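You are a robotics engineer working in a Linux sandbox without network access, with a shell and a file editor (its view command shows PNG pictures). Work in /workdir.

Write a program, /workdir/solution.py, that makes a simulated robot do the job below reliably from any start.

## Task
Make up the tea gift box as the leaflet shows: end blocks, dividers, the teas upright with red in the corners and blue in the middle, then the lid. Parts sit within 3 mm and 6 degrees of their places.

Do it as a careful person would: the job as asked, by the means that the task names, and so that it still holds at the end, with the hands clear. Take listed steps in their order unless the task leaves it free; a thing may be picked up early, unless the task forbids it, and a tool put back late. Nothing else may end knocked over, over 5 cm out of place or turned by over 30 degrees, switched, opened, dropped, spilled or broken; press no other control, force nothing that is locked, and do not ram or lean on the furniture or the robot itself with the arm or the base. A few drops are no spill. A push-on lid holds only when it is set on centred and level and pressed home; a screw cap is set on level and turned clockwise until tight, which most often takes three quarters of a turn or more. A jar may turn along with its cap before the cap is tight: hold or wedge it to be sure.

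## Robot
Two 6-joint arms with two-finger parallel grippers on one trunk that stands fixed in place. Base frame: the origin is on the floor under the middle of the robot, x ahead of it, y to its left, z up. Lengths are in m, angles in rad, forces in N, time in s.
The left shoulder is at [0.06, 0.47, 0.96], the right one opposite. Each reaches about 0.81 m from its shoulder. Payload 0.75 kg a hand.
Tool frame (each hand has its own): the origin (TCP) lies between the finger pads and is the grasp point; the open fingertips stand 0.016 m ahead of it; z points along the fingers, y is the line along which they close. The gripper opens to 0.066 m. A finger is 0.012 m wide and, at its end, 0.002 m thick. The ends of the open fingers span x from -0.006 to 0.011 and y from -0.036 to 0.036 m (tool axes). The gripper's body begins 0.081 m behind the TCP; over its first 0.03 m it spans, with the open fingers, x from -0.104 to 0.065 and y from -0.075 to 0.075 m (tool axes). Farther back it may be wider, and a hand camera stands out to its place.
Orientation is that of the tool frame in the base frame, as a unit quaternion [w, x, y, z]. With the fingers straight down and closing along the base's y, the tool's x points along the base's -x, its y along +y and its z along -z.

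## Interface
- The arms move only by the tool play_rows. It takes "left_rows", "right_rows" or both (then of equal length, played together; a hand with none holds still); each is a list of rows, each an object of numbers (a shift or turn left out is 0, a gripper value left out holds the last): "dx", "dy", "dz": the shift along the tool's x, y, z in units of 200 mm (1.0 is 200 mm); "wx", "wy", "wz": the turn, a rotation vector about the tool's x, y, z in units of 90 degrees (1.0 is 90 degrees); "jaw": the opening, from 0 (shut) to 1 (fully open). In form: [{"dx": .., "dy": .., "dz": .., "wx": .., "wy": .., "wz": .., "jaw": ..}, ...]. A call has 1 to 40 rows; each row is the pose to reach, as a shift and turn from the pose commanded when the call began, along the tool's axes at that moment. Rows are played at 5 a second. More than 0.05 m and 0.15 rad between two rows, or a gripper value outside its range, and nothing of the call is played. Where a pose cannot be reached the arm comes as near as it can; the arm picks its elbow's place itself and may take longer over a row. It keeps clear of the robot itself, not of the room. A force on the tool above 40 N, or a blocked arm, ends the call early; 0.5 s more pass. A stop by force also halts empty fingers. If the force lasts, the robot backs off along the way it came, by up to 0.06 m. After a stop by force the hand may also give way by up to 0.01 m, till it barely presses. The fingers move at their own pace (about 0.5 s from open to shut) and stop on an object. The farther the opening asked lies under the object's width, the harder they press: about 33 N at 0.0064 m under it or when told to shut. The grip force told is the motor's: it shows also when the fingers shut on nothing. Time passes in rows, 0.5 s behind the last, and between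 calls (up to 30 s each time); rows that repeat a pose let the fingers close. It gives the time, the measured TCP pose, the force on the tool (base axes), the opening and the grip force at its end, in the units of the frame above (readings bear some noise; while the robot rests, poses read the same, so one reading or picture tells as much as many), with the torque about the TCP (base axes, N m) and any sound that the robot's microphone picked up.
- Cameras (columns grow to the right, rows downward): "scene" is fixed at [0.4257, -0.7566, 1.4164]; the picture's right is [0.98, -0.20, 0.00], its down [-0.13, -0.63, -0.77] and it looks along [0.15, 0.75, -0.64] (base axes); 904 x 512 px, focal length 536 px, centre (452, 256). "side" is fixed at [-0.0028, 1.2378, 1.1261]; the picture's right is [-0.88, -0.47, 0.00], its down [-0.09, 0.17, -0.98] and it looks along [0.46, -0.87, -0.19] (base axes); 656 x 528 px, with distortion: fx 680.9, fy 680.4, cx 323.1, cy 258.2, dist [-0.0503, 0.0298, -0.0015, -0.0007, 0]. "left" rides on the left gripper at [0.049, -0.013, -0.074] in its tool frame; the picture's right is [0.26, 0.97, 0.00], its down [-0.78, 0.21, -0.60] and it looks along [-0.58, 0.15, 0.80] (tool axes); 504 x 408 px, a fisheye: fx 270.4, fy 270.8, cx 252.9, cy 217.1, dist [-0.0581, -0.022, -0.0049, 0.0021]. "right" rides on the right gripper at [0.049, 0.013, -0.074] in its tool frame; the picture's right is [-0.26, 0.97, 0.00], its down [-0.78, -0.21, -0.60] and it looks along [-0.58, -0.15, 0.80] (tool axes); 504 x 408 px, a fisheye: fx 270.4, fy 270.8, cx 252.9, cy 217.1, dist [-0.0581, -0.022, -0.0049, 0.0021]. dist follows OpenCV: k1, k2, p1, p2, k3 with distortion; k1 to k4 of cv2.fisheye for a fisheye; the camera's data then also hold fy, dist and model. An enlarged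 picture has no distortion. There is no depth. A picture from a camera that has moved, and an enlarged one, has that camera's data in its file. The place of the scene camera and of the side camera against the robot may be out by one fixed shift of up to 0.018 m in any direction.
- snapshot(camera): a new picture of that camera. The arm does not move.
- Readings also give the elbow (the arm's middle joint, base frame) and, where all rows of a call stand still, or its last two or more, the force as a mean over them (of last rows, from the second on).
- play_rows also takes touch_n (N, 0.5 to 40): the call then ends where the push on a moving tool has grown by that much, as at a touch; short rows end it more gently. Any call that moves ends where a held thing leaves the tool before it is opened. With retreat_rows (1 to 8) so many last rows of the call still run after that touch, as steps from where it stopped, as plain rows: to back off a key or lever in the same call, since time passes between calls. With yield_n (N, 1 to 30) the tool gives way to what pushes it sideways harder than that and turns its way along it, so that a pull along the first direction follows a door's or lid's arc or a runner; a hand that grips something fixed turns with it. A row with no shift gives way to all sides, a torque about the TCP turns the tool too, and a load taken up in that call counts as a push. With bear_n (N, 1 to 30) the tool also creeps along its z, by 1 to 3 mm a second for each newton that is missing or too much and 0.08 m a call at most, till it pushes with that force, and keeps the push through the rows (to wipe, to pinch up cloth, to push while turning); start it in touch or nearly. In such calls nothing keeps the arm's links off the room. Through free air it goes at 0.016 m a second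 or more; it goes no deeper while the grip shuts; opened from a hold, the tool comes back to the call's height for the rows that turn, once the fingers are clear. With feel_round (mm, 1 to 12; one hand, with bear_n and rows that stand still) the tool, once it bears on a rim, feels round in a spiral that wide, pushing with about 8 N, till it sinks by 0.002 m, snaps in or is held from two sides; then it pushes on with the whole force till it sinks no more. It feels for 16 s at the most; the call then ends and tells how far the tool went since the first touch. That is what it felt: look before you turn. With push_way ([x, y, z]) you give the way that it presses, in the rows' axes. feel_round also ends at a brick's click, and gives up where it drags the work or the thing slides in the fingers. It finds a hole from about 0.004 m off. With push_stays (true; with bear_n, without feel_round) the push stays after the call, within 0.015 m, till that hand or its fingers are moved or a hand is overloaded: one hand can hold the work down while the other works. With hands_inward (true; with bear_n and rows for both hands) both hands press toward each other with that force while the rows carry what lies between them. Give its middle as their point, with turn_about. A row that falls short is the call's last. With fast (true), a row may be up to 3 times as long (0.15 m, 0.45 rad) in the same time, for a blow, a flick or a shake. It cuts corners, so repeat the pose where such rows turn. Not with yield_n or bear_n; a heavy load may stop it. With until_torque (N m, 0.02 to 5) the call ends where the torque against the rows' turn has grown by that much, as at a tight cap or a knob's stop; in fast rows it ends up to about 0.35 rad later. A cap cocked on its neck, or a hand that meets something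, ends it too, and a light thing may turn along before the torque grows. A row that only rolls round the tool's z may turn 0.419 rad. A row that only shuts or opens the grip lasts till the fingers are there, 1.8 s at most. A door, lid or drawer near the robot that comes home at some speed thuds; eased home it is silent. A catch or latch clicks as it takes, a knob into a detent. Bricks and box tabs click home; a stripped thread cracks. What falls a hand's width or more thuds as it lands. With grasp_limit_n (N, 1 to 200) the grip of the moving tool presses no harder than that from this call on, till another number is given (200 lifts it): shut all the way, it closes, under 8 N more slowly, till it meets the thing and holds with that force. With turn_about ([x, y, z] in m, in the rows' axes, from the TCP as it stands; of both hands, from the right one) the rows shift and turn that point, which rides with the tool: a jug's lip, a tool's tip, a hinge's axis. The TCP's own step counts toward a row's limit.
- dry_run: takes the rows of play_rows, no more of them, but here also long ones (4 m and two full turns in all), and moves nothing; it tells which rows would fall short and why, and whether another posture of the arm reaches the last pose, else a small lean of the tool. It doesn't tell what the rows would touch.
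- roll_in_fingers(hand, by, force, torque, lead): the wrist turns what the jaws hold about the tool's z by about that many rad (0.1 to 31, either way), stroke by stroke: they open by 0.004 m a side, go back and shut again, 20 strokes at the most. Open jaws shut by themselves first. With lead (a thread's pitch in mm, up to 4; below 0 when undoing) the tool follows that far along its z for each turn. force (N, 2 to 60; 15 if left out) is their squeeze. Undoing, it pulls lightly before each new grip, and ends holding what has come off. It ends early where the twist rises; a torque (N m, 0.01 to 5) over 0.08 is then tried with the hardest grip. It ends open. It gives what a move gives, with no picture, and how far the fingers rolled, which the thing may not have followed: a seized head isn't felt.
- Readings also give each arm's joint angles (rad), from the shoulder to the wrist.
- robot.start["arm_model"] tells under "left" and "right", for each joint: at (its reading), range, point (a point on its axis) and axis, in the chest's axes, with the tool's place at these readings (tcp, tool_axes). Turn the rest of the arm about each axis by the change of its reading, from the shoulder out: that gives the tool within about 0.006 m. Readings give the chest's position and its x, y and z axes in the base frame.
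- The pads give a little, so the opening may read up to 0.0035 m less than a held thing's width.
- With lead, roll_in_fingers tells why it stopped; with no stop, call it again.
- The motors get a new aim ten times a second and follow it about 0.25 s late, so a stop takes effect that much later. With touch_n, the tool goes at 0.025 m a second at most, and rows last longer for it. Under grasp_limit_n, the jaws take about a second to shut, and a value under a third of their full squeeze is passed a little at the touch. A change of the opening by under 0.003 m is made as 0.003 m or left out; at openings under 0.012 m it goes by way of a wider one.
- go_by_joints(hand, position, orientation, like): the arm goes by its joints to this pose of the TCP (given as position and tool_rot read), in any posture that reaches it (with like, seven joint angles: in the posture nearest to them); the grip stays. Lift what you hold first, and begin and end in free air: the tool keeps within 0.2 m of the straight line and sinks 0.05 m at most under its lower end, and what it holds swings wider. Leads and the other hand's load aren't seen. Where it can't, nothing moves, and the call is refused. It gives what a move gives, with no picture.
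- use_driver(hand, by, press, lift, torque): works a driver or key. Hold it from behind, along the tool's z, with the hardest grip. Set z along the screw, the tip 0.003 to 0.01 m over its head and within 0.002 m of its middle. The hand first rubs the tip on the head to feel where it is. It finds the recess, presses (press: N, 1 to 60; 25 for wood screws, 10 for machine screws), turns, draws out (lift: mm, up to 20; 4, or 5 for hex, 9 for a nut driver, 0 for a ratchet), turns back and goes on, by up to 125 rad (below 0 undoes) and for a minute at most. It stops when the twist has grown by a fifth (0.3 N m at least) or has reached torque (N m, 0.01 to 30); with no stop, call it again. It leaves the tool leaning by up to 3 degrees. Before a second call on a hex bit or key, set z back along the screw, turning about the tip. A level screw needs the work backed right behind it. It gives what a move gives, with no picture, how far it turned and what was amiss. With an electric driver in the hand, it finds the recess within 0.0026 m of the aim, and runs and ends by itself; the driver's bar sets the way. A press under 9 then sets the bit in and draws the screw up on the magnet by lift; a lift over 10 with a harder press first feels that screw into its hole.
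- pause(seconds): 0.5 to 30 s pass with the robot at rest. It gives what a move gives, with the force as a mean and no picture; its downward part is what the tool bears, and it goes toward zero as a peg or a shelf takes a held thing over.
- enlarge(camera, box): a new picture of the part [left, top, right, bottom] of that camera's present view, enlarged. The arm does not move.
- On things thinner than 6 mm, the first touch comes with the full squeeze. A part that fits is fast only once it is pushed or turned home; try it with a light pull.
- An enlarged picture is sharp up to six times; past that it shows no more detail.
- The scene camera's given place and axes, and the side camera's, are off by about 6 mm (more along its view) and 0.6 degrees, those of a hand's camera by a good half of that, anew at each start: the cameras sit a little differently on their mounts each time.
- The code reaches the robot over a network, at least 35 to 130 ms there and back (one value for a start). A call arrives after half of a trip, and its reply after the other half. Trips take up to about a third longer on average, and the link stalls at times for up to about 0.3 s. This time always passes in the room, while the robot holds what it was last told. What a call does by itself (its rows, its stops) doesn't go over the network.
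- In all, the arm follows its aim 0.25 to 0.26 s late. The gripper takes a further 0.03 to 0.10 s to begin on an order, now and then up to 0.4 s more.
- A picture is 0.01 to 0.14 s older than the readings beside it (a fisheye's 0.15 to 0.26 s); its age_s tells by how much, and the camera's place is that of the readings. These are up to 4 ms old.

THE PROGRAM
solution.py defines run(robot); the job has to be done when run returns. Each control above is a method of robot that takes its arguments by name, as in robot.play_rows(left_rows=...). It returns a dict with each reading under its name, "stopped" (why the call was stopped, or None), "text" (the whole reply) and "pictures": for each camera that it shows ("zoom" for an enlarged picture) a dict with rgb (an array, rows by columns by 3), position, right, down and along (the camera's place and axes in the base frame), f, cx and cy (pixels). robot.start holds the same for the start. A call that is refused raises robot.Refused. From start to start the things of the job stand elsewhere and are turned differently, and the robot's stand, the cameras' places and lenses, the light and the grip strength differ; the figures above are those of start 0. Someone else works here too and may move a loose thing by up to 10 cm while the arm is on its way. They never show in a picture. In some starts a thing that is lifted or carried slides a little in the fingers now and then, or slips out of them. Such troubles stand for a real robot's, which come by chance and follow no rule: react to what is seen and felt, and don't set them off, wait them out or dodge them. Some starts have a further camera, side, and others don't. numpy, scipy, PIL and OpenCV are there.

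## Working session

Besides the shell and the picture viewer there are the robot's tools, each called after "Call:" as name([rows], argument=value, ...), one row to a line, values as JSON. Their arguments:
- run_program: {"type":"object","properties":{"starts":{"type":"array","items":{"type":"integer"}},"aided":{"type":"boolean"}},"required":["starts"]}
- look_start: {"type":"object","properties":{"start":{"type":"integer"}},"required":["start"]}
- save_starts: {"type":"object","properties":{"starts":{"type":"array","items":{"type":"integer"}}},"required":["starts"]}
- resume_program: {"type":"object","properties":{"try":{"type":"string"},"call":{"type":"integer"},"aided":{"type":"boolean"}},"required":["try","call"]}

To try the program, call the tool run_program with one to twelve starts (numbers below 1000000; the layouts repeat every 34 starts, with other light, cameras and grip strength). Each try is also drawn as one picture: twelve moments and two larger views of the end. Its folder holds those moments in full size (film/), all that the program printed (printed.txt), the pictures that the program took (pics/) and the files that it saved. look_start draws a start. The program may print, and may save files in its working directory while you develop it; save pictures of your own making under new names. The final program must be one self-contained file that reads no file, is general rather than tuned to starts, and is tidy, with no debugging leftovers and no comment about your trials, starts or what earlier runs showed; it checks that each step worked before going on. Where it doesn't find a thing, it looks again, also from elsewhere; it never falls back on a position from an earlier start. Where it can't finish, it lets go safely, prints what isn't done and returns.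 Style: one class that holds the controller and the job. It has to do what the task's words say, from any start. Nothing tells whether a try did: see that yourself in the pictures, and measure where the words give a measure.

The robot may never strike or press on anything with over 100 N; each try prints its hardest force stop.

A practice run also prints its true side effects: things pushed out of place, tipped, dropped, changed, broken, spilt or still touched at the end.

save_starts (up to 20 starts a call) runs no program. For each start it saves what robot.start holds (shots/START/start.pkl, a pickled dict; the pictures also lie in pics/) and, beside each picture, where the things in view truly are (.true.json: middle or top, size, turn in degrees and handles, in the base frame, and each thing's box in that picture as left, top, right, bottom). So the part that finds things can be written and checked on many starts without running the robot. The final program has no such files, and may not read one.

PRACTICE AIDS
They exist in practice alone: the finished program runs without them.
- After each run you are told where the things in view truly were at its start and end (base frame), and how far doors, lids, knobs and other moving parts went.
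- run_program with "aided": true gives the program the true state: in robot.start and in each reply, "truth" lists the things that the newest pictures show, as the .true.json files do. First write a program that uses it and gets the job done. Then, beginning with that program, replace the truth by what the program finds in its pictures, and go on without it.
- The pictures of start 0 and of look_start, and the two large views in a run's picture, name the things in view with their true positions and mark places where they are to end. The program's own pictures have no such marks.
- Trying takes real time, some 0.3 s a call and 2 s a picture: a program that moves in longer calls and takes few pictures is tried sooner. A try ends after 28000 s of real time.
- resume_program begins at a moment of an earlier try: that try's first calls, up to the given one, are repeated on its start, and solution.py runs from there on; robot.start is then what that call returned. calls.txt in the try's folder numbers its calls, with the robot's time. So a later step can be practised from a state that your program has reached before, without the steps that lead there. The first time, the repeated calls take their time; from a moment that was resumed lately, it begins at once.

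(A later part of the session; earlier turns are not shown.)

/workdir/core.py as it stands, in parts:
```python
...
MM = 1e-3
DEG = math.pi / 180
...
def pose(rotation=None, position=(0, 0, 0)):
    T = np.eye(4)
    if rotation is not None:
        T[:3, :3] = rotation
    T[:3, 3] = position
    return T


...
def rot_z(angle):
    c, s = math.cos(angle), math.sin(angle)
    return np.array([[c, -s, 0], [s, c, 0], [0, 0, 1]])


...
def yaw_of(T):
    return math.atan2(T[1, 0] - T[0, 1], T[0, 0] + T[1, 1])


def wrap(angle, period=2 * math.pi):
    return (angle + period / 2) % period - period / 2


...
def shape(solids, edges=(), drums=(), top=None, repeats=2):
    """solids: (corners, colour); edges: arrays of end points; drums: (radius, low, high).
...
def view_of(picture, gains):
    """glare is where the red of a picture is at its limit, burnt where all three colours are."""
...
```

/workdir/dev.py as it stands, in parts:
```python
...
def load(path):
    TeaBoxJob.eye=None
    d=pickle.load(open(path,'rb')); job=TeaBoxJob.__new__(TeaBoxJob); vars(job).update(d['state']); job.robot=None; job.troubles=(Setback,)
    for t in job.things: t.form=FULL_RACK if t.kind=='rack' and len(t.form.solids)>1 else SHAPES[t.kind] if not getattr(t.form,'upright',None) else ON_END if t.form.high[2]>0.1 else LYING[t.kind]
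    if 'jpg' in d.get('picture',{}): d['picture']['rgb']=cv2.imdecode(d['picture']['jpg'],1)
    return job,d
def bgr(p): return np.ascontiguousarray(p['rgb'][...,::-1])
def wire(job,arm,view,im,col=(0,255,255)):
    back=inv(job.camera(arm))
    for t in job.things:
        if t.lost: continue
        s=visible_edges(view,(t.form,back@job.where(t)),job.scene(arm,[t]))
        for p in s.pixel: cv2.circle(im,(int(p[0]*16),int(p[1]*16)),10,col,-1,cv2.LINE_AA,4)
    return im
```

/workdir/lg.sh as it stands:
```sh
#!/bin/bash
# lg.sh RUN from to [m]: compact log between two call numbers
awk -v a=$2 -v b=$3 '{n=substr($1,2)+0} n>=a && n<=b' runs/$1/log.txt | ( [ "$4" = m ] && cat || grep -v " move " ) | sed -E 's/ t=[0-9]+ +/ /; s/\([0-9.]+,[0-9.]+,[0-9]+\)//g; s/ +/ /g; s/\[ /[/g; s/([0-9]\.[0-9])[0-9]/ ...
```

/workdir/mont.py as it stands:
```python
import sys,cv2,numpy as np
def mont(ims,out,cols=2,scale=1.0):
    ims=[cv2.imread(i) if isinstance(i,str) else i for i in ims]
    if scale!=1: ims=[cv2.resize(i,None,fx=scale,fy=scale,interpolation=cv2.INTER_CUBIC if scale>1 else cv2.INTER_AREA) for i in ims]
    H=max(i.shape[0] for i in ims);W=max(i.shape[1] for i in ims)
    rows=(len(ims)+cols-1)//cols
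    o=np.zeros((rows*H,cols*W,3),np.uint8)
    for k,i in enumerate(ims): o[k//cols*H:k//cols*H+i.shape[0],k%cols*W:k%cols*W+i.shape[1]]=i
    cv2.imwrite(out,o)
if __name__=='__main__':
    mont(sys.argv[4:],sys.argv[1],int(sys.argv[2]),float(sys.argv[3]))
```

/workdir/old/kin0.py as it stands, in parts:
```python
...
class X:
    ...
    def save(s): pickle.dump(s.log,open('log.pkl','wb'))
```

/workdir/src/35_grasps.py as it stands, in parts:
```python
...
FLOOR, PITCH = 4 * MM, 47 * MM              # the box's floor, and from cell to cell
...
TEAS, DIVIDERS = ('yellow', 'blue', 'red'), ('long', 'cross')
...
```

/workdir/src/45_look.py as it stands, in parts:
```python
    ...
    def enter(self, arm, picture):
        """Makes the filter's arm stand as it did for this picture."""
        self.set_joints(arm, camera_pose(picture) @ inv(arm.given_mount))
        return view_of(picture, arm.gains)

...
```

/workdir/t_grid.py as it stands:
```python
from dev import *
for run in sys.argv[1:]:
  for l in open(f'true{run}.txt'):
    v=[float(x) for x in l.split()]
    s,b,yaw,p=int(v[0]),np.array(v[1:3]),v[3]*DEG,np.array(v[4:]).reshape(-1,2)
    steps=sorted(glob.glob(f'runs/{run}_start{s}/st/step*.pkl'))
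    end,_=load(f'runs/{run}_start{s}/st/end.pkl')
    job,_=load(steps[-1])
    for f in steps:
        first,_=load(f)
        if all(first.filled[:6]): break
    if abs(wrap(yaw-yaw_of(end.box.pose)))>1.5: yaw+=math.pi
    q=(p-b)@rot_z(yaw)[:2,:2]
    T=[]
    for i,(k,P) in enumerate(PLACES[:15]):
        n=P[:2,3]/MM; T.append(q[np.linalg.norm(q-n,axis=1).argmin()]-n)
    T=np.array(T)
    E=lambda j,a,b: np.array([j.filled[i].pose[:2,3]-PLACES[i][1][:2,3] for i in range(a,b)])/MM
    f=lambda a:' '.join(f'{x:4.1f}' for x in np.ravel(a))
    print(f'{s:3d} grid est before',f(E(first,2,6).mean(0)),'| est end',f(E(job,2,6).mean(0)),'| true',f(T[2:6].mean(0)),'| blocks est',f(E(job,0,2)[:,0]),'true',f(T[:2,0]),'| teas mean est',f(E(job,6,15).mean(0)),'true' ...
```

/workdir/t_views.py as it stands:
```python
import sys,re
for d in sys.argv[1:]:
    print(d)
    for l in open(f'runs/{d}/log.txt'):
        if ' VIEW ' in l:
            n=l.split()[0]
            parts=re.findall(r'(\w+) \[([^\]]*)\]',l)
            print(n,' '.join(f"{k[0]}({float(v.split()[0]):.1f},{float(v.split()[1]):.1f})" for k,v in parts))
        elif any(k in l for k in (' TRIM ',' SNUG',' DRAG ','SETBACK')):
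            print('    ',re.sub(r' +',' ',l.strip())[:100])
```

View /workdir/runs/042_start152/film.png

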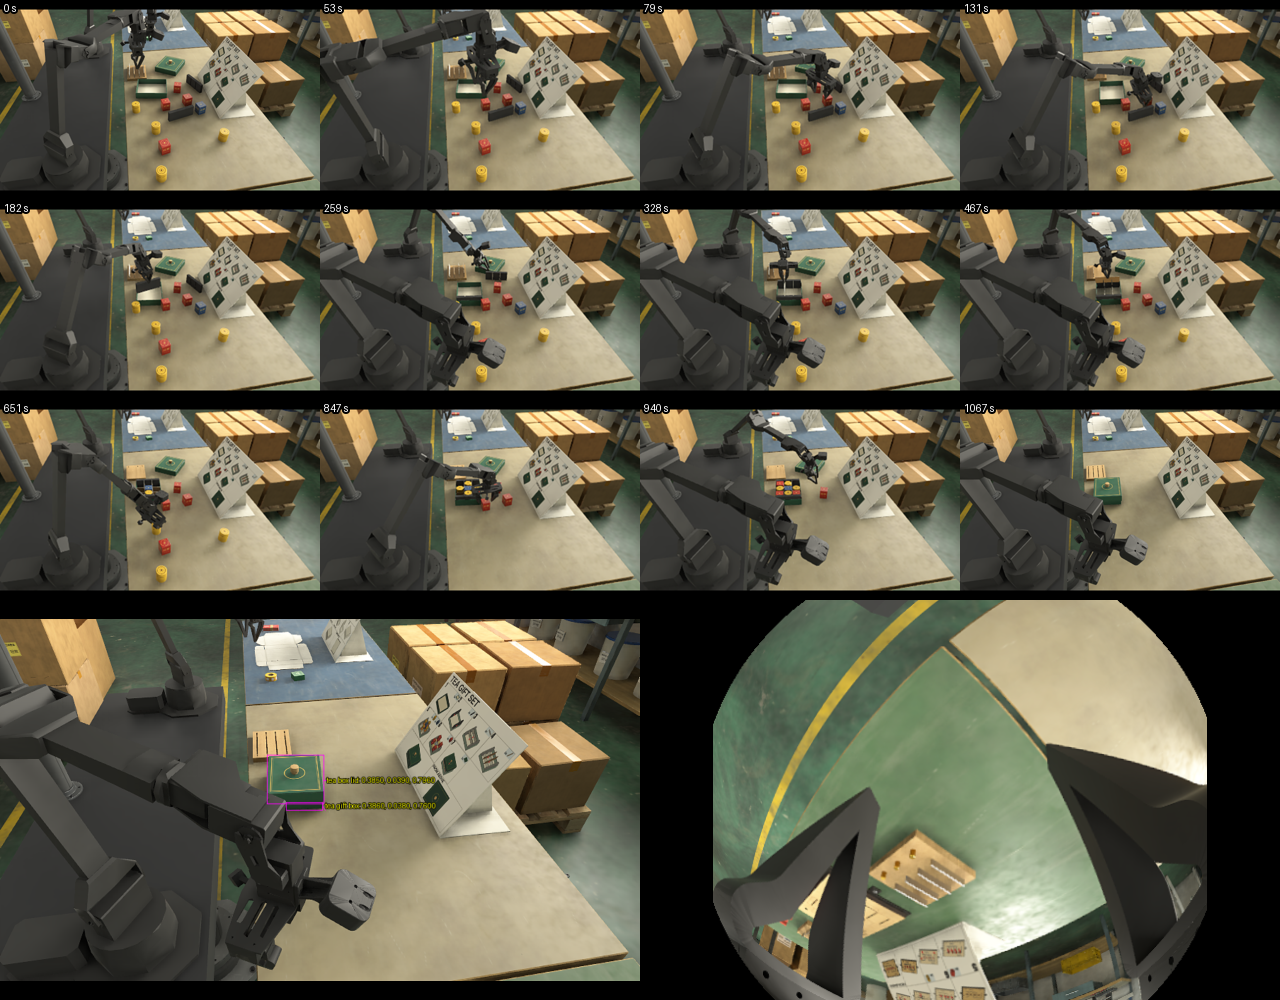

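```bash
cd /workdir; for r in 035 041 042; do echo $r $(cat runs/${r}_start*/log.txt | grep -E "GATE (red|blue|yellow) 40" | awk '{print $4,$6}' | sort | uniq -c | tr '\n' ' '); done; python t_views.py 042_start148 042_start149 042_start158 | grep -v DRAG | sed -E 's/ l\([^)]*\) l\([^)]*\) c/ c/' | awk '/TRIM (blue|yellow|red)/{p=1} /^042/{p=0; print} p' | cut -c1-170
```

```text
035 4 blue BLOCKED 13 blue ok 11 red BLOCKED 48 red ok 1 yellow BLOCKED 48 yellow ok
041 10 blue BLOCKED 12 blue ok 6 red BLOCKED 44 red ok 1 yellow BLOCKED 46 yellow ok
042 8 blue BLOCKED 13 blue ok 9 red BLOCKED 48 red ok 1 yellow BLOCKED 48 yellow ok
042_start148
     #563 t=715 TRIM blue 8 [-0.74 -1.71] [0.65 0.32 1.6 ]
#570 b(-0.2,0.1) b(-0.4,-0.7) c(0.2,-0.1) c(-0.5,0.1) b(0.5,-0.9)
     #615 t=756 TRIM yellow 0 [ 0.33 -0.1 ] [ 0.33 -0.1 0.61]
#622 b(-0.3,-0.1) b(-0.3,-0.7) c(0.3,-0.3) c(-0.2,-0.1) b(0.3,-0.9) y(-0.1,-0.2)
     #682 t=813 TRIM yellow 16 [-1.4 -0.88] [0.57 0.17 7.57]
#688 b(-0.6,-0.1) b(-0.2,-0.6) c(-0.3,0.3) c(0.2,0.8) b(0.2,-0.9) y(1.7,0.0) y(-0.0,0.1)
     #742 t=866 TRIM yellow 12 [1.01 1.84] [-0.57 0.52 4.59]
#749 b(-0.7,-0.2) b(-0.1,-0.7) c(0.1,0.2) c(0.2,0.8) b(0.2,-0.6) y(1.9,0.0) y(0.1,0.0) y(-0.1,0.2)
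     #828 t=963 TRIM yellow 0 [ 0.18 -0.65] [ 0.18 -0.65 0.68]
#835 b(-0.7,-0.2) b(-0.1,-0.4) c(0.0,0.6) c(0.1,0.9) b(0.6,-0.9) y(-0.2,-0.5) y(2.1,0.1) y(-0.3,-0.1) y(-0.1,0.3)
     #884 t=1012 TRIM red 8 [-0.92 -1.76] [-0.04 -0.28 11.34]
#890 b(-0.5,-0.2) b(-0.1,-0.2) c(0.1,0.6) c(0.1,0.9) b(0.5,-1.0) y(-0.2,-0.6) y(2.7,0.0) y(-0.4,-0.2) y(-0.1,0.3) r(-0.4,-0.3)
     #936 t=1057 TRIM red 8 [-1.21 0.59] [ 0.4 -0.56 15.36]
#942 b(-0.4,-0.1) b(0.1,-0.2) c(0.1,0.6) c(0.1,1.0) b(0.5,-1.1) y(-0.2,-0.7) y(2.7,0.1) y(-0.4,-0.3) y(-0.0,0.2) r(-1.5,-0.1) r(-0.4,-0.3)
     #990 t=1101 TRIM red 8 [ 1.57 -0.84] [ 0.24 -0.8 19.87]
#996 b(-0.4,-0.1) b(0.2,-0.3) c(0.1,0.6) c(0.1,1.0) b(0.6,-1.0) y(-0.2,-1.0) y(2.7,0.1) y(-0.5,-0.2) y(-0.0,0.2) r(0.4,-0.4) r(-1.4,-0.7) r(-0.3,-0.6)
     #1061 t=1155 TRIM red 24 [-1.89 -0.82] [ 1.04 -0.58 20.51]
#1067 b(-0.4,0.0) b(0.2,-0.3) c(0.1,0.6) c(0.1,1.0) b(0.7,-0.9) y(-0.3,-0.9) y(2.5,-0.1) y(-0.5,-0.2) y(0.0,0.2) r(0.3,-0.2) r(-1.5,-0.7) r(0.2,-1.0) r(-0.2,-0.6)
#1110 b(-0.6,0.0) b(0.2,-0.2) c(0.1,0.6) c(0.1,1.0) b(0.6,-1.0) y(-0.1,-1.0) y(2.5,-0.0) y(-0.4,-0.3) y(-0.0,0.2) r(0.0,-0.6) r(-1.0,-0.5) r(-0.3,-1.7) r(-0.2,-0.5) l(1.0
042_start149
     #514 t=643 TRIM blue 8 [0.74 0.6 ] [ 0.06 -0.3 5.61]
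#520 b(0.1,-0.3) b(-0.7,0.2) c(0.3,0.3) c(0.1,0.1) b(0.0,-0.1)
     #569 t=689 TRIM yellow 8 [-0.25 -0.77] [ 0.12 -0.07 2.22]
#575 b(0.0,-0.4) b(-0.6,0.2) c(0.4,0.3) c(0.3,0.0) b(-0.2,-0.2) y(0.2,-0.3)
     #621 t=733 TRIM yellow 4 [-0.46 -0.69] [-0.07 -0.66 0.76]
#628 b(0.0,-0.4) b(-1.1,0.2) c(0.7,-0.7) c(0.3,-0.8) b(-0.1,-0.3) y(2.2,0.7) y(0.1,-0.6)
     #639 t=758 SETBACK stopped in row 4 (left hand): the held thing left the tool; the commanded pose is
     #691 t=809 TRIM yellow 0 [ 0.16 -0.35] [ 0.16 -0.35 0.48]
#697 b(-0.3,-0.5) b(0.1,0.1) c(0.2,-1.1) c(0.5,-0.8) b(-0.1,-0.3) y(2.5,0.5) y(0.0,-0.5) y(0.0,-0.3)
     #757 t=868 TRIM yellow 12 [ 0.74 -0.76] [0.31 0.08 1.01]
#764 b(-0.2,-0.5) b(-0.3,0.1) c(0.3,-0.9) c(0.5,-0.7) b(-0.2,-0.1) y(2.4,0.7) y(0.2,-0.5) y(0.5,-0.5) y(0.1,-0.2)
     #807 t=910 TRIM red 4 [-0.56 0.72] [ 0.46 0.08 15.39]
#813 b(-0.1,-0.6) b(-0.4,-0.0) c(0.3,-0.9) c(0.5,-0.7) b(-0.2,-0.1) y(2.3,0.7) y(0.3,-0.6) y(-0.0,-0.6) y(0.1,-0.2) r(-1.1,0.2)
     #850 t=950 TRIM red 0 [ 0.28 -0.58] [ 0.28 -0.58 11.05]
#856 b(-0.1,-0.6) b(-0.6,-0.3) c(0.3,-0.9) c(0.5,-0.7) b(-0.2,-0.1) y(1.9,1.7) y(0.2,-0.5) y(-0.0,-0.6) y(0.1,-0.3) r(-0.2,0.4) r(-1.2,0.3)
     #893 t=989 TRIM red 0 [-0.12 0.72] [-0.12 0.72 20.93]
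#899 b(-0.0,-0.6) b(-0.5,-0.1) c(0.3,-0.9) c(0.5,-0.7) b(-0.2,-0.0) y(2.0,1.9) y(0.3,-0.5) y(-0.1,-0.6) y(0.1,-0.3) r(-0.2,0.5) r(-1.1,0.4) r(1.1,2.2)
     #965 t=1052 TRIM red 0 [ 0.65 -0.17] [ 0.65 -0.17 16.16]
#971 b(0.1,-0.6) b(-0.5,-0.3) c(0.3,-0.9) c(0.5,-0.7) b(-0.1,-0.1) y(1.9,1.9) y(0.3,-0.7) y(-0.5,-0.9) y(0.1,-0.4) r(-0.2,0.4) r(-1.2,0.3) r(-0.6,-0.1) r(1.0,2.4)
#1014 b(-1.7,-0.2) b(-0.3,0.2) c(0.3,-0.9) c(0.5,-0.7) b(-0.3,-0.0) y(2.0,2.0) y(0.6,-0.8) y(-0.5,-0.7) y(0.2,-0.2) r(0.2,0.7) r(-1.3,0.4) r(-0.7,0.3) r(1.0,2.4) l(0.3,-1
042_start158
     #610 t=679 TRIM blue 4 [-1.15 0.15] [-0.55 -0.43 7.01]
#617 b(0.4,-0.1) b(-0.1,-0.2) c(0.5,0.4) c(0.2,-0.2) b(-0.1,1.1)
     #662 t=725 TRIM yellow 0 [-0.08 -0.61] [-0.08 -0.61 0.51]
#669 b(0.1,-0.0) b(-0.1,-0.1) c(0.5,0.4) c(0.2,-0.1) b(-0.7,1.0) y(-0.8,-0.2)
     #706 t=761 TRIM yellow 0 [-0.6 0.18] [-0.6 0.18 10.95]
#712 b(0.5,-0.4) b(-0.1,-0.1) c(0.5,0.4) c(0.4,-0.0) b(-0.5,0.8) y(-0.8,0.7) y(-0.7,-0.3)
     #757 t=803 TRIM yellow 0 [-0.32 0.42] [-0.32 0.42 4.28]
#764 b(-0.1,-0.4) b(-0.1,-0.0) c(0.5,0.4) c(0.3,-0.1) b(-0.7,0.7) y(-1.0,1.0) y(-0.3,0.9) y(-0.8,-0.1)
     #833 t=862 TRIM yellow 24 [ 1.28 -0.49] [-0.73 0.58 1.61]
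#840 b(-0.6,-0.8) b(-0.1,0.0) c(0.7,0.2) c(0.3,-0.1) b(-1.8,0.7) y(-1.8,1.8) y(-1.0,0.9) y(-1.0,1.2) y(-0.9,-0.1)
     #889 t=906 TRIM red 12 [ 0.89 -2.04] [-0.23 0.83 13.31]
#895 b(-0.3,-0.8) b(-0.1,0.1) c(0.8,0.2) c(0.3,-0.0) b(-1.8,0.6) y(-2.0,1.7) y(-0.7,0.3) y(-1.4,1.2) y(-0.8,-0.1) r(-1.1,-0.5)
     #945 t=951 TRIM red 12 [-0.06 -1.24] [ 0.24 -0.08 14.81]
#951 b(-0.4,-0.9) b(-0.2,0.1) c(0.8,0.2) c(0.3,-0.0) b(-1.9,0.9) y(-2.1,1.8) y(-0.7,0.4) y(-1.6,1.4) y(-0.9,0.1) r(1.6,-1.1) r(-1.2,-0.6)
     #989 t=988 TRIM red 0 [-0.42 0.24] [-0.42 0.24 13.36]
#995 b(-0.2,-0.6) b(0.3,0.4) c(0.8,0.2) c(0.3,-0.1) b(-1.9,0.9) y(-2.6,1.7) y(-1.2,0.1) y(-2.0,1.5) y(-0.9,0.2) r(1.4,-1.4) r(-0.3,-0.3) r(-1.3,-0.6)
     #1056 t=1050 TRIM red 12 [0.79 0.88] [-0.14 0.34 19.75]
#1062 b(-0.3,-0.6) b(0.2,0.2) c(0.8,0.2) c(0.3,-0.1) b(-1.9,1.2) y(-3.2,1.6) y(-1.4,0.1) y(-1.9,1.5) y(-0.9,0.1) r(1.1,-0.3) r(1.5,-1.3) r(-0.5,-0.4) r(-1.1,-0.7)
#1103 b(-0.3,-0.6) b(0.1,0.4) c(0.8,0.2) c(0.3,-0.1) b(-1.8,1.0) y(-2.7,1.6) y(-1.4,0.2) y(-1.3,1.3) y(-0.8,0.0) r(0.5,-0.3) r(2.2,-1.5) r(-0.3,-0.5) r(-1.1,-0.9) l(-0.4,
```

```bash
cd /workdir; W=150 ./lg.sh 042_start149 610 628 m | sed 's/F \[/F[/' | cut -c1-150; grep "MOVE" runs/042_start149/log.txt | grep "#575"; echo;  W=150 ./lg.sh 042_start158 803 840 m | grep -v " eye "| cut -c1-150;  grep "MOVE" runs/042_start158/log.txt | grep "#764"
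```

```text
#610 move r 4 L0 miss [-1.1 0.1 -1.2] F[-3.8, -4.4, 2.4] 
#613 eye E: box yel | H [0.6 0.1 0.6 0.1 1.3 -0.6] S [1.4 0.8 13.6 0.1 -0.8 -0.1]
#613 look r yel box** blo cro | H [0.9 0.1 0.5 0.2 0.7 -0.8] S [0.5 0.8 13.4 0.1 0.0 -0.5]
#614 move r 4 L0 miss [-1.2 1.0 0.0] F[0.2, 0.9, 4.7] 
#617 eye E: box | H [0.9 0.1 0.5 0.2 0.7 -0.8] S [2.1 0.2 0.7 -0.0 -0.3 0.0]
#617 look r yel box** blo cro | H [0.8 0.1 0.5 0.2 0.3 -0.9] S [1.3 0.2 0.8 0.0 0.2 -0.0]
#617 SINK yellow 5 ok
#618 move r 1 L0.6 miss [-0.9 0.7 -0.2] F[0.4, -0.3, 5.2] 
#621 eye E: box | H [0.8 0.1 0.5 0.2 0.3 -0.9] S [1.3 -0.1 0.5 0.1 0.0 -0.1]
#621 look r yel box** blo cro | H [0.8 0.1 0.5 0.2 0.0 -1.0] S [0.9 0.1 0.7 0.1 0.5 -0.2]
#621 TRIM yellow 4 [-0.4 -0.6] [-0.0 -0.6 0.7]
#622 jaws r 48 -> 47.6 0.0
#623 move r 2 L0.3 miss [1.0 0.8 0.6] F[1.0, 2.0, -7.6] 
#624 move r 1 L0.3 miss [0.4 -0.0 0.2] F[1.6, 2.0, -7.4] 
#625 move r 6 L0.2 miss [-1.2 1.3 1.3] F[0.9, 2.8, -6.8] 
#628 eye E: box blo blo lon lon cro cro blu yel yel 
#628 look r box** blo blo lon lon cro cro blu yel yel 
#628 VIEW blo [0. -0.4 0.7 0.1 -0. 0. ] | blo [-1.1 0.2 1.5 0. -0.1 0.2] | lon [0.3 -0.6 0.9 0.1 0. 0.1] | lon [-0.1 -0.8 0.8 0.1 -0. 0. ] | cro [0.7 
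#628 DONE yellow [2.2 0.7 0.6 -0.0 -0.1 0. ]
#628 STEP 9
#628 MOVE yellow left place 8 cost 0.4 tilt 14 [0.4 0.2]
#575 t=694 MOVE yellow right place 7 cost 0.2 tilt 7 [ 0.43 -0.23]

#805 look r yel box** lon lon? cro | H [0.9 0.3 -0.3 0.2 -2.3 -0.3] S [-0.8 0.3 14.7 -0.0 0.3 0.0]
#806 move r 4 L0 miss [0.9 -0.7 0.4] F [1.6, 3.1, 4.6] 
#809 look r yel box? lon cro blu* | H [0.9 0.3 -0.2 0.2 -2.3 -0.2 ] S [0.3 -0.4 1.4 -0.1 -0.2 0.2]
#809 SINK yellow 5 ok
#810 move r 1 L0.6 miss [1.4 -0.8 -0.0] F [2.3, 1.8, 4.8] 
#813 look r yel box? lon cro blu | H [0.9 0.3 -0.2 0.2 -2.7 -0.1] S [0.2 -0.6 1.1 0.0 0.2 -0.1]
#814 move r 1 L0.6 miss [2.7 -0.9 -0.6] F [8.4, 12.6, 4.8] 
#817 look r yel box? lon cro blu | H [0.3 0.3 -0.0 0.2 -1.9 0.0] S [1.9 -1.1 0.3 -0.0 -1.2 -0.0]
#818 move r 1 L0.6 miss [-1.7 0.7 0.4] F [-10.4, -15.9, 2.0] 
#821 look r yel box? lon cro blu | H [0.3 0.3 0.0 0.2 -1.5 0.2 ] S [-0.7 1.7 2.0 0.3 -0.3 0.1 ]
#822 move r 1 L0.6 miss [-0.6 0.6 0.6] F [-10.3, -16.0, 1.8] 
#825 look r yel box? lon cro blu | H [0.2 0.3 0.1 0.2 -1.5 0.2] S [-0.6 1.8 1.8 0.3 -0.2 -0.0]
#826 move r 1 L0.6 miss [-0.3 1.1 0.6] F [-9.5, -13.0, 2.1] 
#829 look r yel box? lon cro blu | H [0.2 0.2 0.2 0.2 -1.5 0.2 ] S [-0.5 2.0 1.8 0.3 -0.2 -0.1]
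#830 move r 1 L0.6 miss [-0.7 0.9 0.5] F [-11.0, -16.4, 1.5] 
#833 look r yel box? lon cro blu | H [0.2 0.2 0.2 0.2 -1.6 0.1] S [-1.0 1.3 1.6 -0.0 0.4 0.0]
#833 TRIM yellow 24 [1.2 -0.4] [-0.7 0.5 1.6]
#834 jaws r 48 -> 47.6 0.0
#835 move r 2 L0.3 miss [0.7 0.2 0.2] F [4.3, 6.7, -6.1] 
#836 move r 1 L0.3 miss [-0.2 0.1 -0.6] F [1.0, 0.6, -8.3] 
#837 move r 5 L0.2 miss [0.9 -0.6 -0.9] F [11.3, 17.1, -3.7] 
#840 look r box** blo blo blu yel yel yel yel red 
#840 VIEW blo [-0.6 -0.8 0.9 0.3 0.2 0.4] | blo [-0.1 0. 0.6 -0.5 0.2 0.1] | lon [0.3 -0.2 0.8 0.3 0.1 0. ] | lon [0.5 -0.5 1. 0.9 -0.7 -0.2] | cro [0
#840 DONE yellow [-1.8 1.8 0.3 -0.4 -0.4 -0. ]
#840 STEP 11
#840 MOVE red right place 14 cost 0.8 tilt 7 [0.3 -0.1]
#764 t=809 MOVE yellow right place 7 cost 1.6 tilt 21 [ 0.4  -0.29]
```

```bash
cd /workdir; cat t_one.py | head -40; awk '{n=substr($1,2)+0} n>=590 && n<=628' runs/042_start149/log.txt | grep " eye \| look " | sed -E 's/ +/ /g; s/in hand \[[^]]*\]//' | cut -c1-190
```

```text
from dev import *
ims=[]
for p in sys.argv[2:]:
    job,d=load(f'runs/{sys.argv[1]}/st/look{int(p):04d}.pkl')
    arm=job.eye if d['arm']=='scene' else [a for a in job.arms if a.name==d['arm']][0]
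    view=view_of(d['picture'],arm.gains) if arm is job.eye else job.enter(arm,d['picture'])
    im=bgr(d['picture']); ims.append(im.copy())
    ims.append(cv2.cvtColor((view.maps[YELLOW]*255).astype(np.uint8),cv2.COLOR_GRAY2BGR))
h=min(i.shape[0] for i in ims)
cv2.imwrite('v/one.png',np.hstack([cv2.resize(i,None,fx=480/i.shape[0],fy=480/i.shape[0]) for i in ims]))
#590 t=712 eye E: box(0.98,0.9,9) yel(1.00,1.0,5) |  seat [-0.27 -0.01 76.02 0.21 -0.06 0.17]
#590 t=712 look r box(0.83,0.8,6) yel(0.97,1.0,6) blo(0.99,1.0,5) cro(0.96,1.0,4) |  seat [-0.85 1.4 76.2 0.73 0.1 0.19]
#594 t=715 eye E: box(0.93,0.9,9) yel(1.00,1.0,5) |  seat [ 1.22 0.65 65.84 0.25 -0.07 -0.21]
#594 t=715 look r yel(0.99,1.0,6) box(0.84,0.8,7) blo(1.00,1.0,5) cro(0.98,1.0,4) |  seat [ 1.19 0.58 65.49 0.31 -0.03 -0.25]
#600 t=719 eye E: box(0.94,0.9,9) yel(0.98,1.0,5) |  seat [ 0.52 1.7 48.2 0.54 -0.51 0.14]
#600 t=719 look r yel(0.98,1.0,6) box(0.89,0.8,5) blo(0.99,1.0,5) cro(0.98,1.0,4) |  seat [ 0.09 2.25 48.12 0.64 -0.02 -0.17]
#604 t=721 eye E: box(0.95,0.9,9) yel(1.00,1.0,4) |  seat [ 0.16 0.82 46.81 0.34 -0.07 0.37]
#604 t=721 look r yel(0.98,0.9,6) box(0.85,0.7,4) blo(0.96,1.0,5) cro(0.96,1.0,4) |  seat [-0.24 1.06 46.59 0.36 0.22 0.24]
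#609 t=724 eye E: box(0.94,0.9,8) yel(1.00,0.9,3) |  seat [-0.42 -1.16 29.9 -0.21 -1.11 -0.09]
#609 t=724 look r yel(0.95,0.9,5) box(0.85,0.8,3) blo(0.89,1.0,6) cro(0.96,1.0,3) |  seat [-1.06 -0.78 30.01 -0.22 -0.1 -0.31]
#613 t=727 eye E: box(0.95,0.9,7) yel(0.95,0.9,1) |  seat [ 1.44 0.85 13.6 0.12 -0.8 -0.14]
#613 t=727 look r yel(0.95,0.9,5) box(0.81,0.8,2)** blo(0.90,0.9,5) cro(0.97,1.0,2) |  seat [ 0.53 0.81 13.46 0.19 0.08 -0.54]
#617 t=730 eye E: box(0.95,0.9,7) |  seat [ 2.13 0.28 0.74 -0.02 -0.33 0.03]
#617 t=730 look r yel(0.94,0.8,4) box(0.61,0.8,4)** blo(0.87,0.9,5) cro(1.00,1.0,1) |  seat [ 1.3 0.22 0.82 0.08 0.22 -0.01]
#621 t=733 eye E: box(0.96,0.9,7) |  seat [ 1.3 -0.18 0.56 0.14 0.02 -0.11]
#621 t=733 look r yel(0.94,0.9,4) box(0.72,0.8,4)** blo(0.86,0.9,5) cro(1.00,1.0,1) |  seat [ 0.91 0.19 0.76 0.19 0.54 -0.26]
#628 t=739 eye E: box(0.95,0.9,7) blo(0.98,0.9,8) blo(0.98,0.9,2) lon(0.93,1.0,2) lon(0.97,1.0,3) cro(0.98,1.0,4) cro(0.99,1.0,3) blu(0.94,0.3,6) yel(1.00,0.6,4) yel(0.99,0.7,5) 
#628 t=739 look r box(0.72,0.9,6)** blo(0.99,1.0,8) blo(0.97,1.0,7) lon(0.98,1.0,3) lon(0.89,1.0,5) cro(0.88,1.0,5) cro(0.97,1.0,3) blu(1.00,1.2,5) yel(1.00,1.0,4) yel(0.98,0.9,4) 
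```

```bash
cd /workdir; cat dev.py | head -60; ls runs/042_start149/st | grep -E "06(1|2)"
```

```text
import os
os.environ['OMP_NUM_THREADS']='1'; os.environ['OPENBLAS_NUM_THREADS']='1'
import pickle,sys,time,json,glob,copy
_src=''.join(open(f).read() for f in sorted(glob.glob('/workdir/src/*.py')))
open('/workdir/core.py','w').write(_src)
exec(compile(_src,'/workdir/core.py','exec'))
cv2.setNumThreads(1)
from mont import mont
np.set_printoptions(precision=2,suppress=True,linewidth=200)
U6=np.array([MM]*3+[DEG]*3)
def kind_of(i,t):
    n=t['name']
    return {'tea gift box':'box','grooved end block':'block','long divider':'long','cross divider':'cross','tea tube':'yellow'}.get(n) or ('blue' if i==11 else 'red')
def true_things(truth): return [(kind_of(i,t),flat(*t['centre'][:2],(t['yaw']+180*('block' in t['name']))*DEG,t['foot_top_z'][0]-.74)) for i,t in enumerate(truth)]
def draw(im,m,col=None,txt=None):
    pass
    if txt: p=m.samples.pixel.mean(0); cv2.putText(im,txt,(int(p[0])-25,int(p[1])),0,.42,(0,0,0),3); cv2.putText(im,txt,(int(p[0])-25,int(p[1])),0,.42,(255,255,0),1)
class Refused(Exception): pass
sys.modules['__main__'].Refused=Refused
def load(path):
    TeaBoxJob.eye=None
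    d=pickle.load(open(path,'rb')); job=TeaBoxJob.__new__(TeaBoxJob); vars(job).update(d['state']); job.robot=None; job.troubles=(Setback,)
    for t in job.things: t.form=FULL_RACK if t.kind=='rack' and len(t.form.solids)>1 else SHAPES[t.kind] if not getattr(t.form,'upright',None) else ON_END if t.form.high[2]>0.1 else LYING[t.kind]
    if 'jpg' in d.get('picture',{}): d['picture']['rgb']=cv2.imdecode(d['picture']['jpg'],1)
    return job,d
def bgr(p): return np.ascontiguousarray(p['rgb'][...,::-1])
def wire(job,arm,view,im,col=(0,255,255)):
    back=inv(job.camera(arm))
    for t in job.things:
        if t.lost: continue
        s=visible_edges(view,(t.form,back@job.where(t)),job.scene(arm,[t]))
        for p in s.pixel: cv2.circle(im,(int(p[0]*16),int(p[1]*16)),10,col,-1,cv2.LINE_AA,4)
    return im
look0061.pkl
look0612.pkl
look0613.pkl
look0616.pkl
look0617.pkl
look0620.pkl
look0621.pkl
look0627.pkl
look0628.pkl
step0628.pkl
```

```bash
cd /workdir; cat > t_w.py <<'E'
from dev import *
ims=[]
for p in sys.argv[2:]:
    job,d=load(f'runs/{sys.argv[1]}/st/look{int(p):04d}.pkl')
    arm=job.eye if d['arm']=='scene' else [a for a in job.arms if a.name==d['arm']][0]
    view=view_of(d['picture'],arm.gains) if arm is job.eye else job.enter(arm,d['picture'])
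    im=bgr(d['picture']); ims.append(wire(job,arm,view,im.copy(),(0,0,255)))
cv2.imwrite('v/one.png',np.hstack([cv2.resize(i,None,fx=640/i.shape[0],fy=640/i.shape[0]) for i in ims]))
E
python t_w.py 042_start149 620 621
```

```text
(no output)
```

View /workdir/v/one.png

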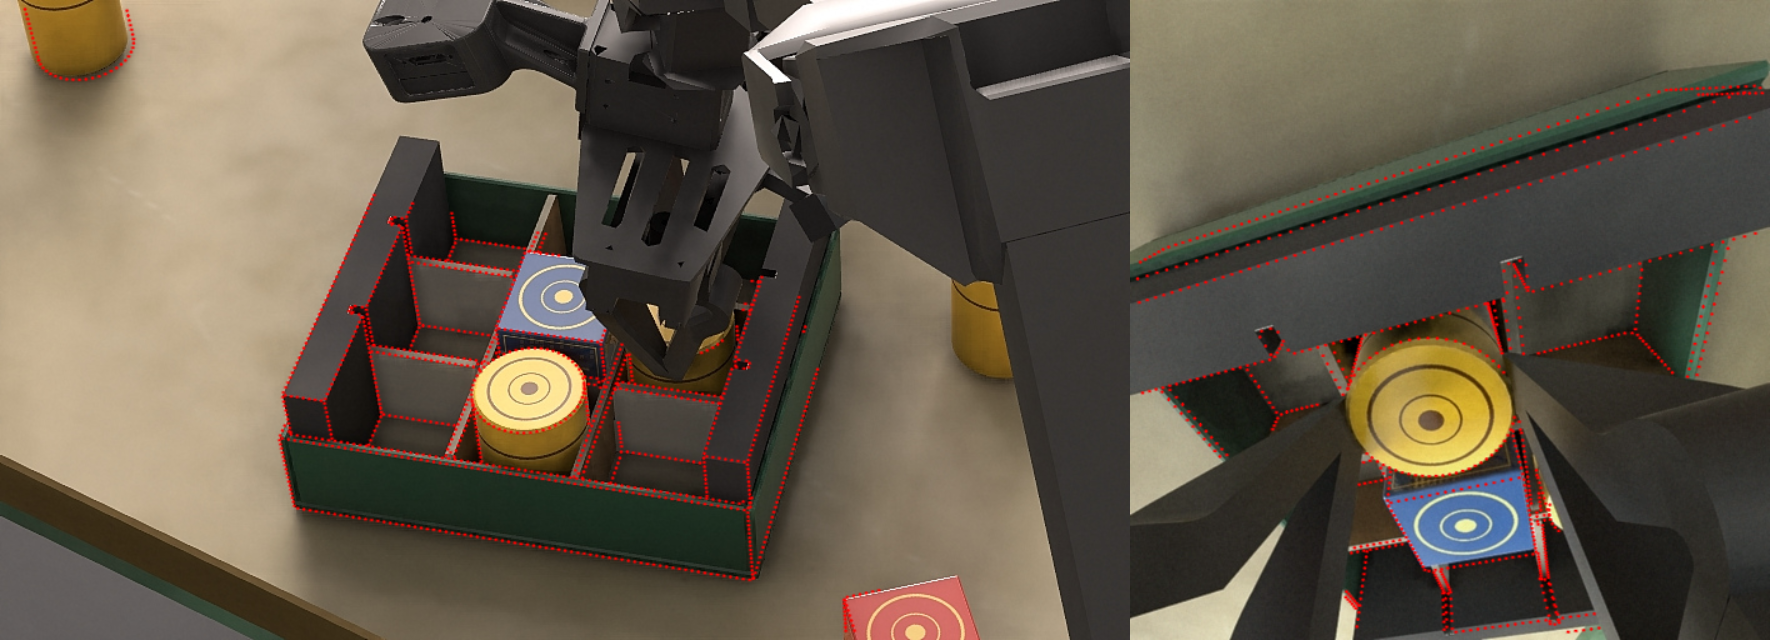

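```bash
cd /workdir; cat > t_first.py <<'E'
from dev import *
rows=[]
for run in sys.argv[1:]:
  for l in open(f'true{run}.txt'):
    v=[float(x) for x in l.split()]
    s,b,yaw,p=int(v[0]),np.array(v[1:3]),v[3]*DEG,np.array(v[4:]).reshape(-1,2)
    steps=sorted(glob.glob(f'runs/{run}_start{s}/st/step*.pkl'))
    end,_=load(f'runs/{run}_start{s}/st/end.pkl')
    if abs(wrap(yaw-yaw_of(end.box.pose)))>1.5: yaw+=math.pi
    q=(p-b)@rot_z(yaw)[:2,:2]
    first={};last={}
    for f in steps:
        j,_=load(f)
        for i in range(6,15):
            t=j.filled[i]
            if t:
                n=np.round(t.pose[:2,3]/PITCH)*47; e=t.pose[:2,3]/MM-n
                first.setdefault(i,(e,np.sqrt(np.diag(j.cov[t.at,t.at]))[:3]/MM)); last[i]=(e,n,t.kind,t.pose[2,3]/MM-4)
            else: first.pop(i,None)
    for i in first:
        e,n,k,z=last[i]; t=q[np.linalg.norm(q-n,axis=1).argmin()]-n
        rows.append((int(run),s,TEAS.index(k),*n,*t,*first[i][0],*e,*first[i][1],z))
R=np.array(rows); np.save('v/first.npy',R)
for k,name in enumerate(TEAS):
    r=R[R[:,2]==k]; T,F,L=r[:,5:7].ravel(),r[:,7:9].ravel(),r[:,9:11].ravel()
    print(name,len(r),'rms true %.2f first %.2f last %.2f'%(T.std(),F.std(),L.std()),'slope T~F %.2f res %.2f | T~L %.2f res %.2f | L~F %.2f res %.2f'%((T@F)/(F@F),(T-F*(T@F)/(F@F)).std(),(T@L)/(L@L),(T-L*(T@L)/(L@L)).std(),(L@F)/(F@F),(L-F*(L@F)/(F@F)).std()),'sigma',r[:,11:14].mean(0),'z',r[:,14].mean())
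for r in R[np.linalg.norm(R[:,5:7],axis=1)>2.35]: print(int(r[0]),int(r[1]),TEAS[int(r[2])],r[3:5],'true',r[5:7].round(1),'first',r[7:9].round(1),'last',r[9:11].round(1))
for th in (1.3,1.5,1.8): print(th,[(np.linalg.norm(R[R[:,2]==k][:,7:9],axis=1)>th).mean().round(2) for k in range(3)])
E
python t_first.py 039 040 041 042
```

```text
yellow 116 rms true 0.95 first 0.71 last 0.83 slope T~F 0.84 res 0.75 | T~L 0.93 res 0.55 | L~F 0.88 res 0.54 sigma [0.31 0.29 0.29] z 0.5696382650582853
blue 29 rms true 1.02 first 0.87 last 0.86 slope T~F 0.91 res 0.63 | T~L 0.92 res 0.63 | L~F 0.82 res 0.49 sigma [0.39 0.36 0.31] z 1.3358166329896612
red 116 rms true 1.12 first 0.95 last 0.98 slope T~F 0.92 res 0.71 | T~L 0.90 res 0.70 | L~F 0.98 res 0.31 sigma [0.4  0.36 0.29] z 1.06848730872304
39 5 blue [-0. -0.] true [-3. -1.] first [-2.  -0.3] last [-2.5 -0.4]
39 5 red [47. 47.] true [-4. -1.] first [-1.9  0.2] last [-1.5  0.2]
40 130 red [47. 47.] true [ 2.4 -0.1] first [1.5 0.5] last [2.3 0.3]
41 135 yellow [-47.  -0.] true [ 1.3 -2.5] first [ 0.3 -1.4] last [ 0.2 -1.7]
41 135 blue [ 0. -0.] true [ 2.  -2.5] first [ 1.8 -1.4] last [ 1.4 -0.6]
41 136 red [47. 47.] true [ 2.1 -1.8] first [ 1.6 -0.7] last [ 1.7 -0.7]
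41 137 yellow [-0. 47.] true [-2.2 -1.4] first [-1.  -0.6] last [-1.3 -1.4]
41 140 yellow [-47.   0.] true [0.6 2.3] first [0.2 0.1] last [0.8 1.8]
41 140 red [ 47. -47.] true [-2.9 -1.7] first [-1.2 -0.8] last [-1.3 -0.8]
41 140 red [47. 47.] true [ 1.4 -1.9] first [ 1.1 -0.6] last [ 1.1 -0.6]
41 141 red [ 47. -47.] true [-1.2 -2.3] first [-0.8 -2.3] last [-0.8 -2.3]
41 142 red [47. 47.] true [-1.9 -2.1] first [-1.  -1.3] last [-1.2 -1.1]
41 145 red [-47.  47.] true [-2.8  0.9] first [-2.1  0. ] last [-2.1  0.3]
42 148 yellow [-47.  -0.] true [ 3.1 -0.9] first [1.7 0. ] last [ 2.5 -0.1]
42 149 yellow [47. -0.] true [-2.4 -1.9] first [-2.2 -0.7] last [-1.9 -1.9]
42 153 red [-47.  47.] true [-2.2  1.6] first [-2.1  1.8] last [-1.6  1.7]
42 158 yellow [47.  0.] true [-3.   1.1] first [-2.4  1. ] last [-3.5  0.3]
42 158 red [-47. -47.] true [-0.7 -2.4] first [-1.1 -0.5] last [-1.1 -0.7]
42 158 red [ 47. -47.] true [ 2.4 -0.7] first [ 1.6 -1.1] last [ 1.5 -1.3]
1.3 [np.float64(0.18), np.float64(0.28), np.float64(0.39)]
1.5 [np.float64(0.11), np.float64(0.24), np.float64(0.31)]
1.8 [np.float64(0.06), np.float64(0.17), np.float64(0.16)]
```

```bash
cd /workdir; python t_grid.py 042; python t_views.py 042_start155 | grep -v "DRAG" | sed -E 's/ y\(.*//' | cut -c1-120 | tail -24
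```

```text
147 grid est before  0.4  0.6 | est end -0.4 -0.1 | true -0.4  0.5 | blocks est -0.1  0.1 true -0.2 -0.7 | teas mean est  0.5 -0.0 true  0.2  0.7
148 grid est before  0.1  0.2 | est end  0.6 -0.1 | true  1.1 -0.3 | blocks est -0.4 -0.2 true  1.6 -0.1 | teas mean est  0.3 -0.2 true  1.0 -0.4
149 grid est before  0.3 -0.3 | est end -0.5 -0.6 | true -0.1 -0.2 | blocks est  0.1  0.5 true  0.5  0.5 | teas mean est  0.1 -0.6 true  0.0 -0.2
150 grid est before  0.5  0.2 | est end -1.0  0.3 | true -0.5  0.0 | blocks est  0.2  1.7 true  0.3  0.7 | teas mean est -0.1 -0.0 true -0.0 -0.1
151 grid est before -0.1  0.4 | est end -0.7 -0.1 | true -0.7  1.0 | blocks est -0.2  0.5 true  0.2 -0.1 | teas mean est  0.2  0.4 true  0.0  0.6
153 grid est before -0.4 -0.1 | est end -0.2 -0.4 | true -0.4 -0.8 | blocks est -2.1 -1.2 true -0.3 -0.5 | teas mean est -0.8 -0.0 true -1.2 -0.5
154 grid est before  0.3 -0.2 | est end  0.4 -0.3 | true -0.8 -0.2 | blocks est -0.6 -0.2 true -0.8 -1.2 | teas mean est -0.1  0.1 true -0.4  0.5
155 grid est before  1.0 -0.7 | est end  0.9 -0.5 | true -1.3  0.3 | blocks est  0.0 -3.3 true -0.4 -2.7 | teas mean est -0.6  0.2 true -0.7  0.4
156 grid est before -0.6 -0.1 | est end -0.4  0.5 | true -0.7  0.8 | blocks est  0.3  0.1 true  0.3 -0.2 | teas mean est  1.0  0.1 true  0.5  0.4
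157 grid est before -1.1  0.5 | est end  1.0 -0.3 | true  0.4  0.6 | blocks est  0.3  0.7 true -0.4  0.2 | teas mean est  0.5  0.1 true  0.3  0.5
158 grid est before  0.1 -0.4 | est end  0.2 -0.5 | true -0.7 -1.3 | blocks est -0.3 -0.2 true  0.2 -0.1 | teas mean est -1.0 -0.6 true -0.4 -0.7
#343 b(-1.7,1.3) b(6.6,-1.1) l(1.2,-0.2) l(2.1,-1.0)
     #393 t=474 TRIM cross 4 [0.77 0.45] [ 0.5 0.12 -0.45]
#400 b(-0.3,1.2) b(0.2,0.5) l(-1.2,0.1) l(-1.0,0.3) c(-0.1,1.1)
     #442 t=520 TRIM cross 4 [1.23 0.71] [0.68 0.22 2.14]
#449 b(-0.0,0.6) b(0.1,0.7) l(-1.1,0.8) l(-1.3,0.9) c(0.5,1.2) c(0.6,0.5)
     #558 t=650 TRIM blue 0 [0.05 0.73] [0.05 0.73 0.88]
#565 b(-0.3,0.3) b(-0.0,0.3) l(-0.7,0.5) l(-1.1,0.8) c(0.5,1.2) c(0.5,0.4) b(-0.5,0.4)
     #606 t=688 TRIM yellow 0 [0.19 0.61] [0.19 0.61 0.49]
#613 b(-0.3,0.3) b(-0.1,0.3) l(-0.8,0.6) l(-1.1,0.8) c(0.4,1.1) c(0.6,0.4) b(-0.4,-0.4)
     #668 t=733 TRIM yellow 12 [-0.29 2.05] [-0.46 -0.66 4.49]
#675 b(-0.1,0.3) b(-0.1,0.3) l(-0.8,0.6) l(-1.1,0.8) c(0.5,1.1) c(0.4,0.5) b(-0.2,-0.1)
     #725 t=775 TRIM yellow 8 [0.44 0.8 ] [0.68 0.48 0.67]
#732 b(-0.0,0.4) b(-0.1,0.3) l(-0.8,0.6) l(-1.1,0.7) c(0.4,1.1) c(0.5,0.4) b(-0.1,0.1)
     #779 t=816 TRIM yellow 4 [0.4 0.71] [0.15 0.64 0.87]
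#786 b(-0.1,0.5) b(-0.1,0.2) l(-0.8,0.3) l(-1.1,0.6) c(0.4,1.1) c(0.6,0.4) b(-0.1,0.1)
     #823 t=854 TRIM red 0 [-0.37 -0.33] [-0.37 -0.33 12.78]
#829 b(-0.1,0.4) b(-0.1,0.2) l(-0.8,0.3) l(-1.1,0.6) c(0.4,1.1) c(0.6,0.4) b(-0.1,0.2)
     #883 t=910 TRIM red 12 [0.08 0.94] [ 0.32 0.62 14.36]
#889 b(-0.1,0.4) b(-0.2,0.2) l(-0.8,0.3) l(-1.1,0.7) c(0.4,1.1) c(0.6,0.4) b(-0.1,0.3)
     #942 t=955 TRIM red 12 [-0.94 -0.75] [ 0.14 -0.24 22. ]
#948 b(-0.1,0.5) b(-0.1,0.4) l(-0.8,0.3) l(-1.1,0.6) c(0.4,1.1) c(0.6,0.4) b(0.0,0.4)
     #995 t=995 TRIM red 8 [-0.61 1.1 ] [ 0.88 -0.03 20.41]
#1001 b(0.0,0.5) b(3.3,0.7) l(-0.8,0.3) l(-1.1,0.6) c(0.4,1.1) c(0.6,0.4) b(0.2,0.1)
#1044 b(0.0,0.5) b(2.7,1.0) l(-0.8,0.3) l(-1.1,0.6) c(0.4,1.1) c(0.6,0.4) b(0.1,-0.0)
```

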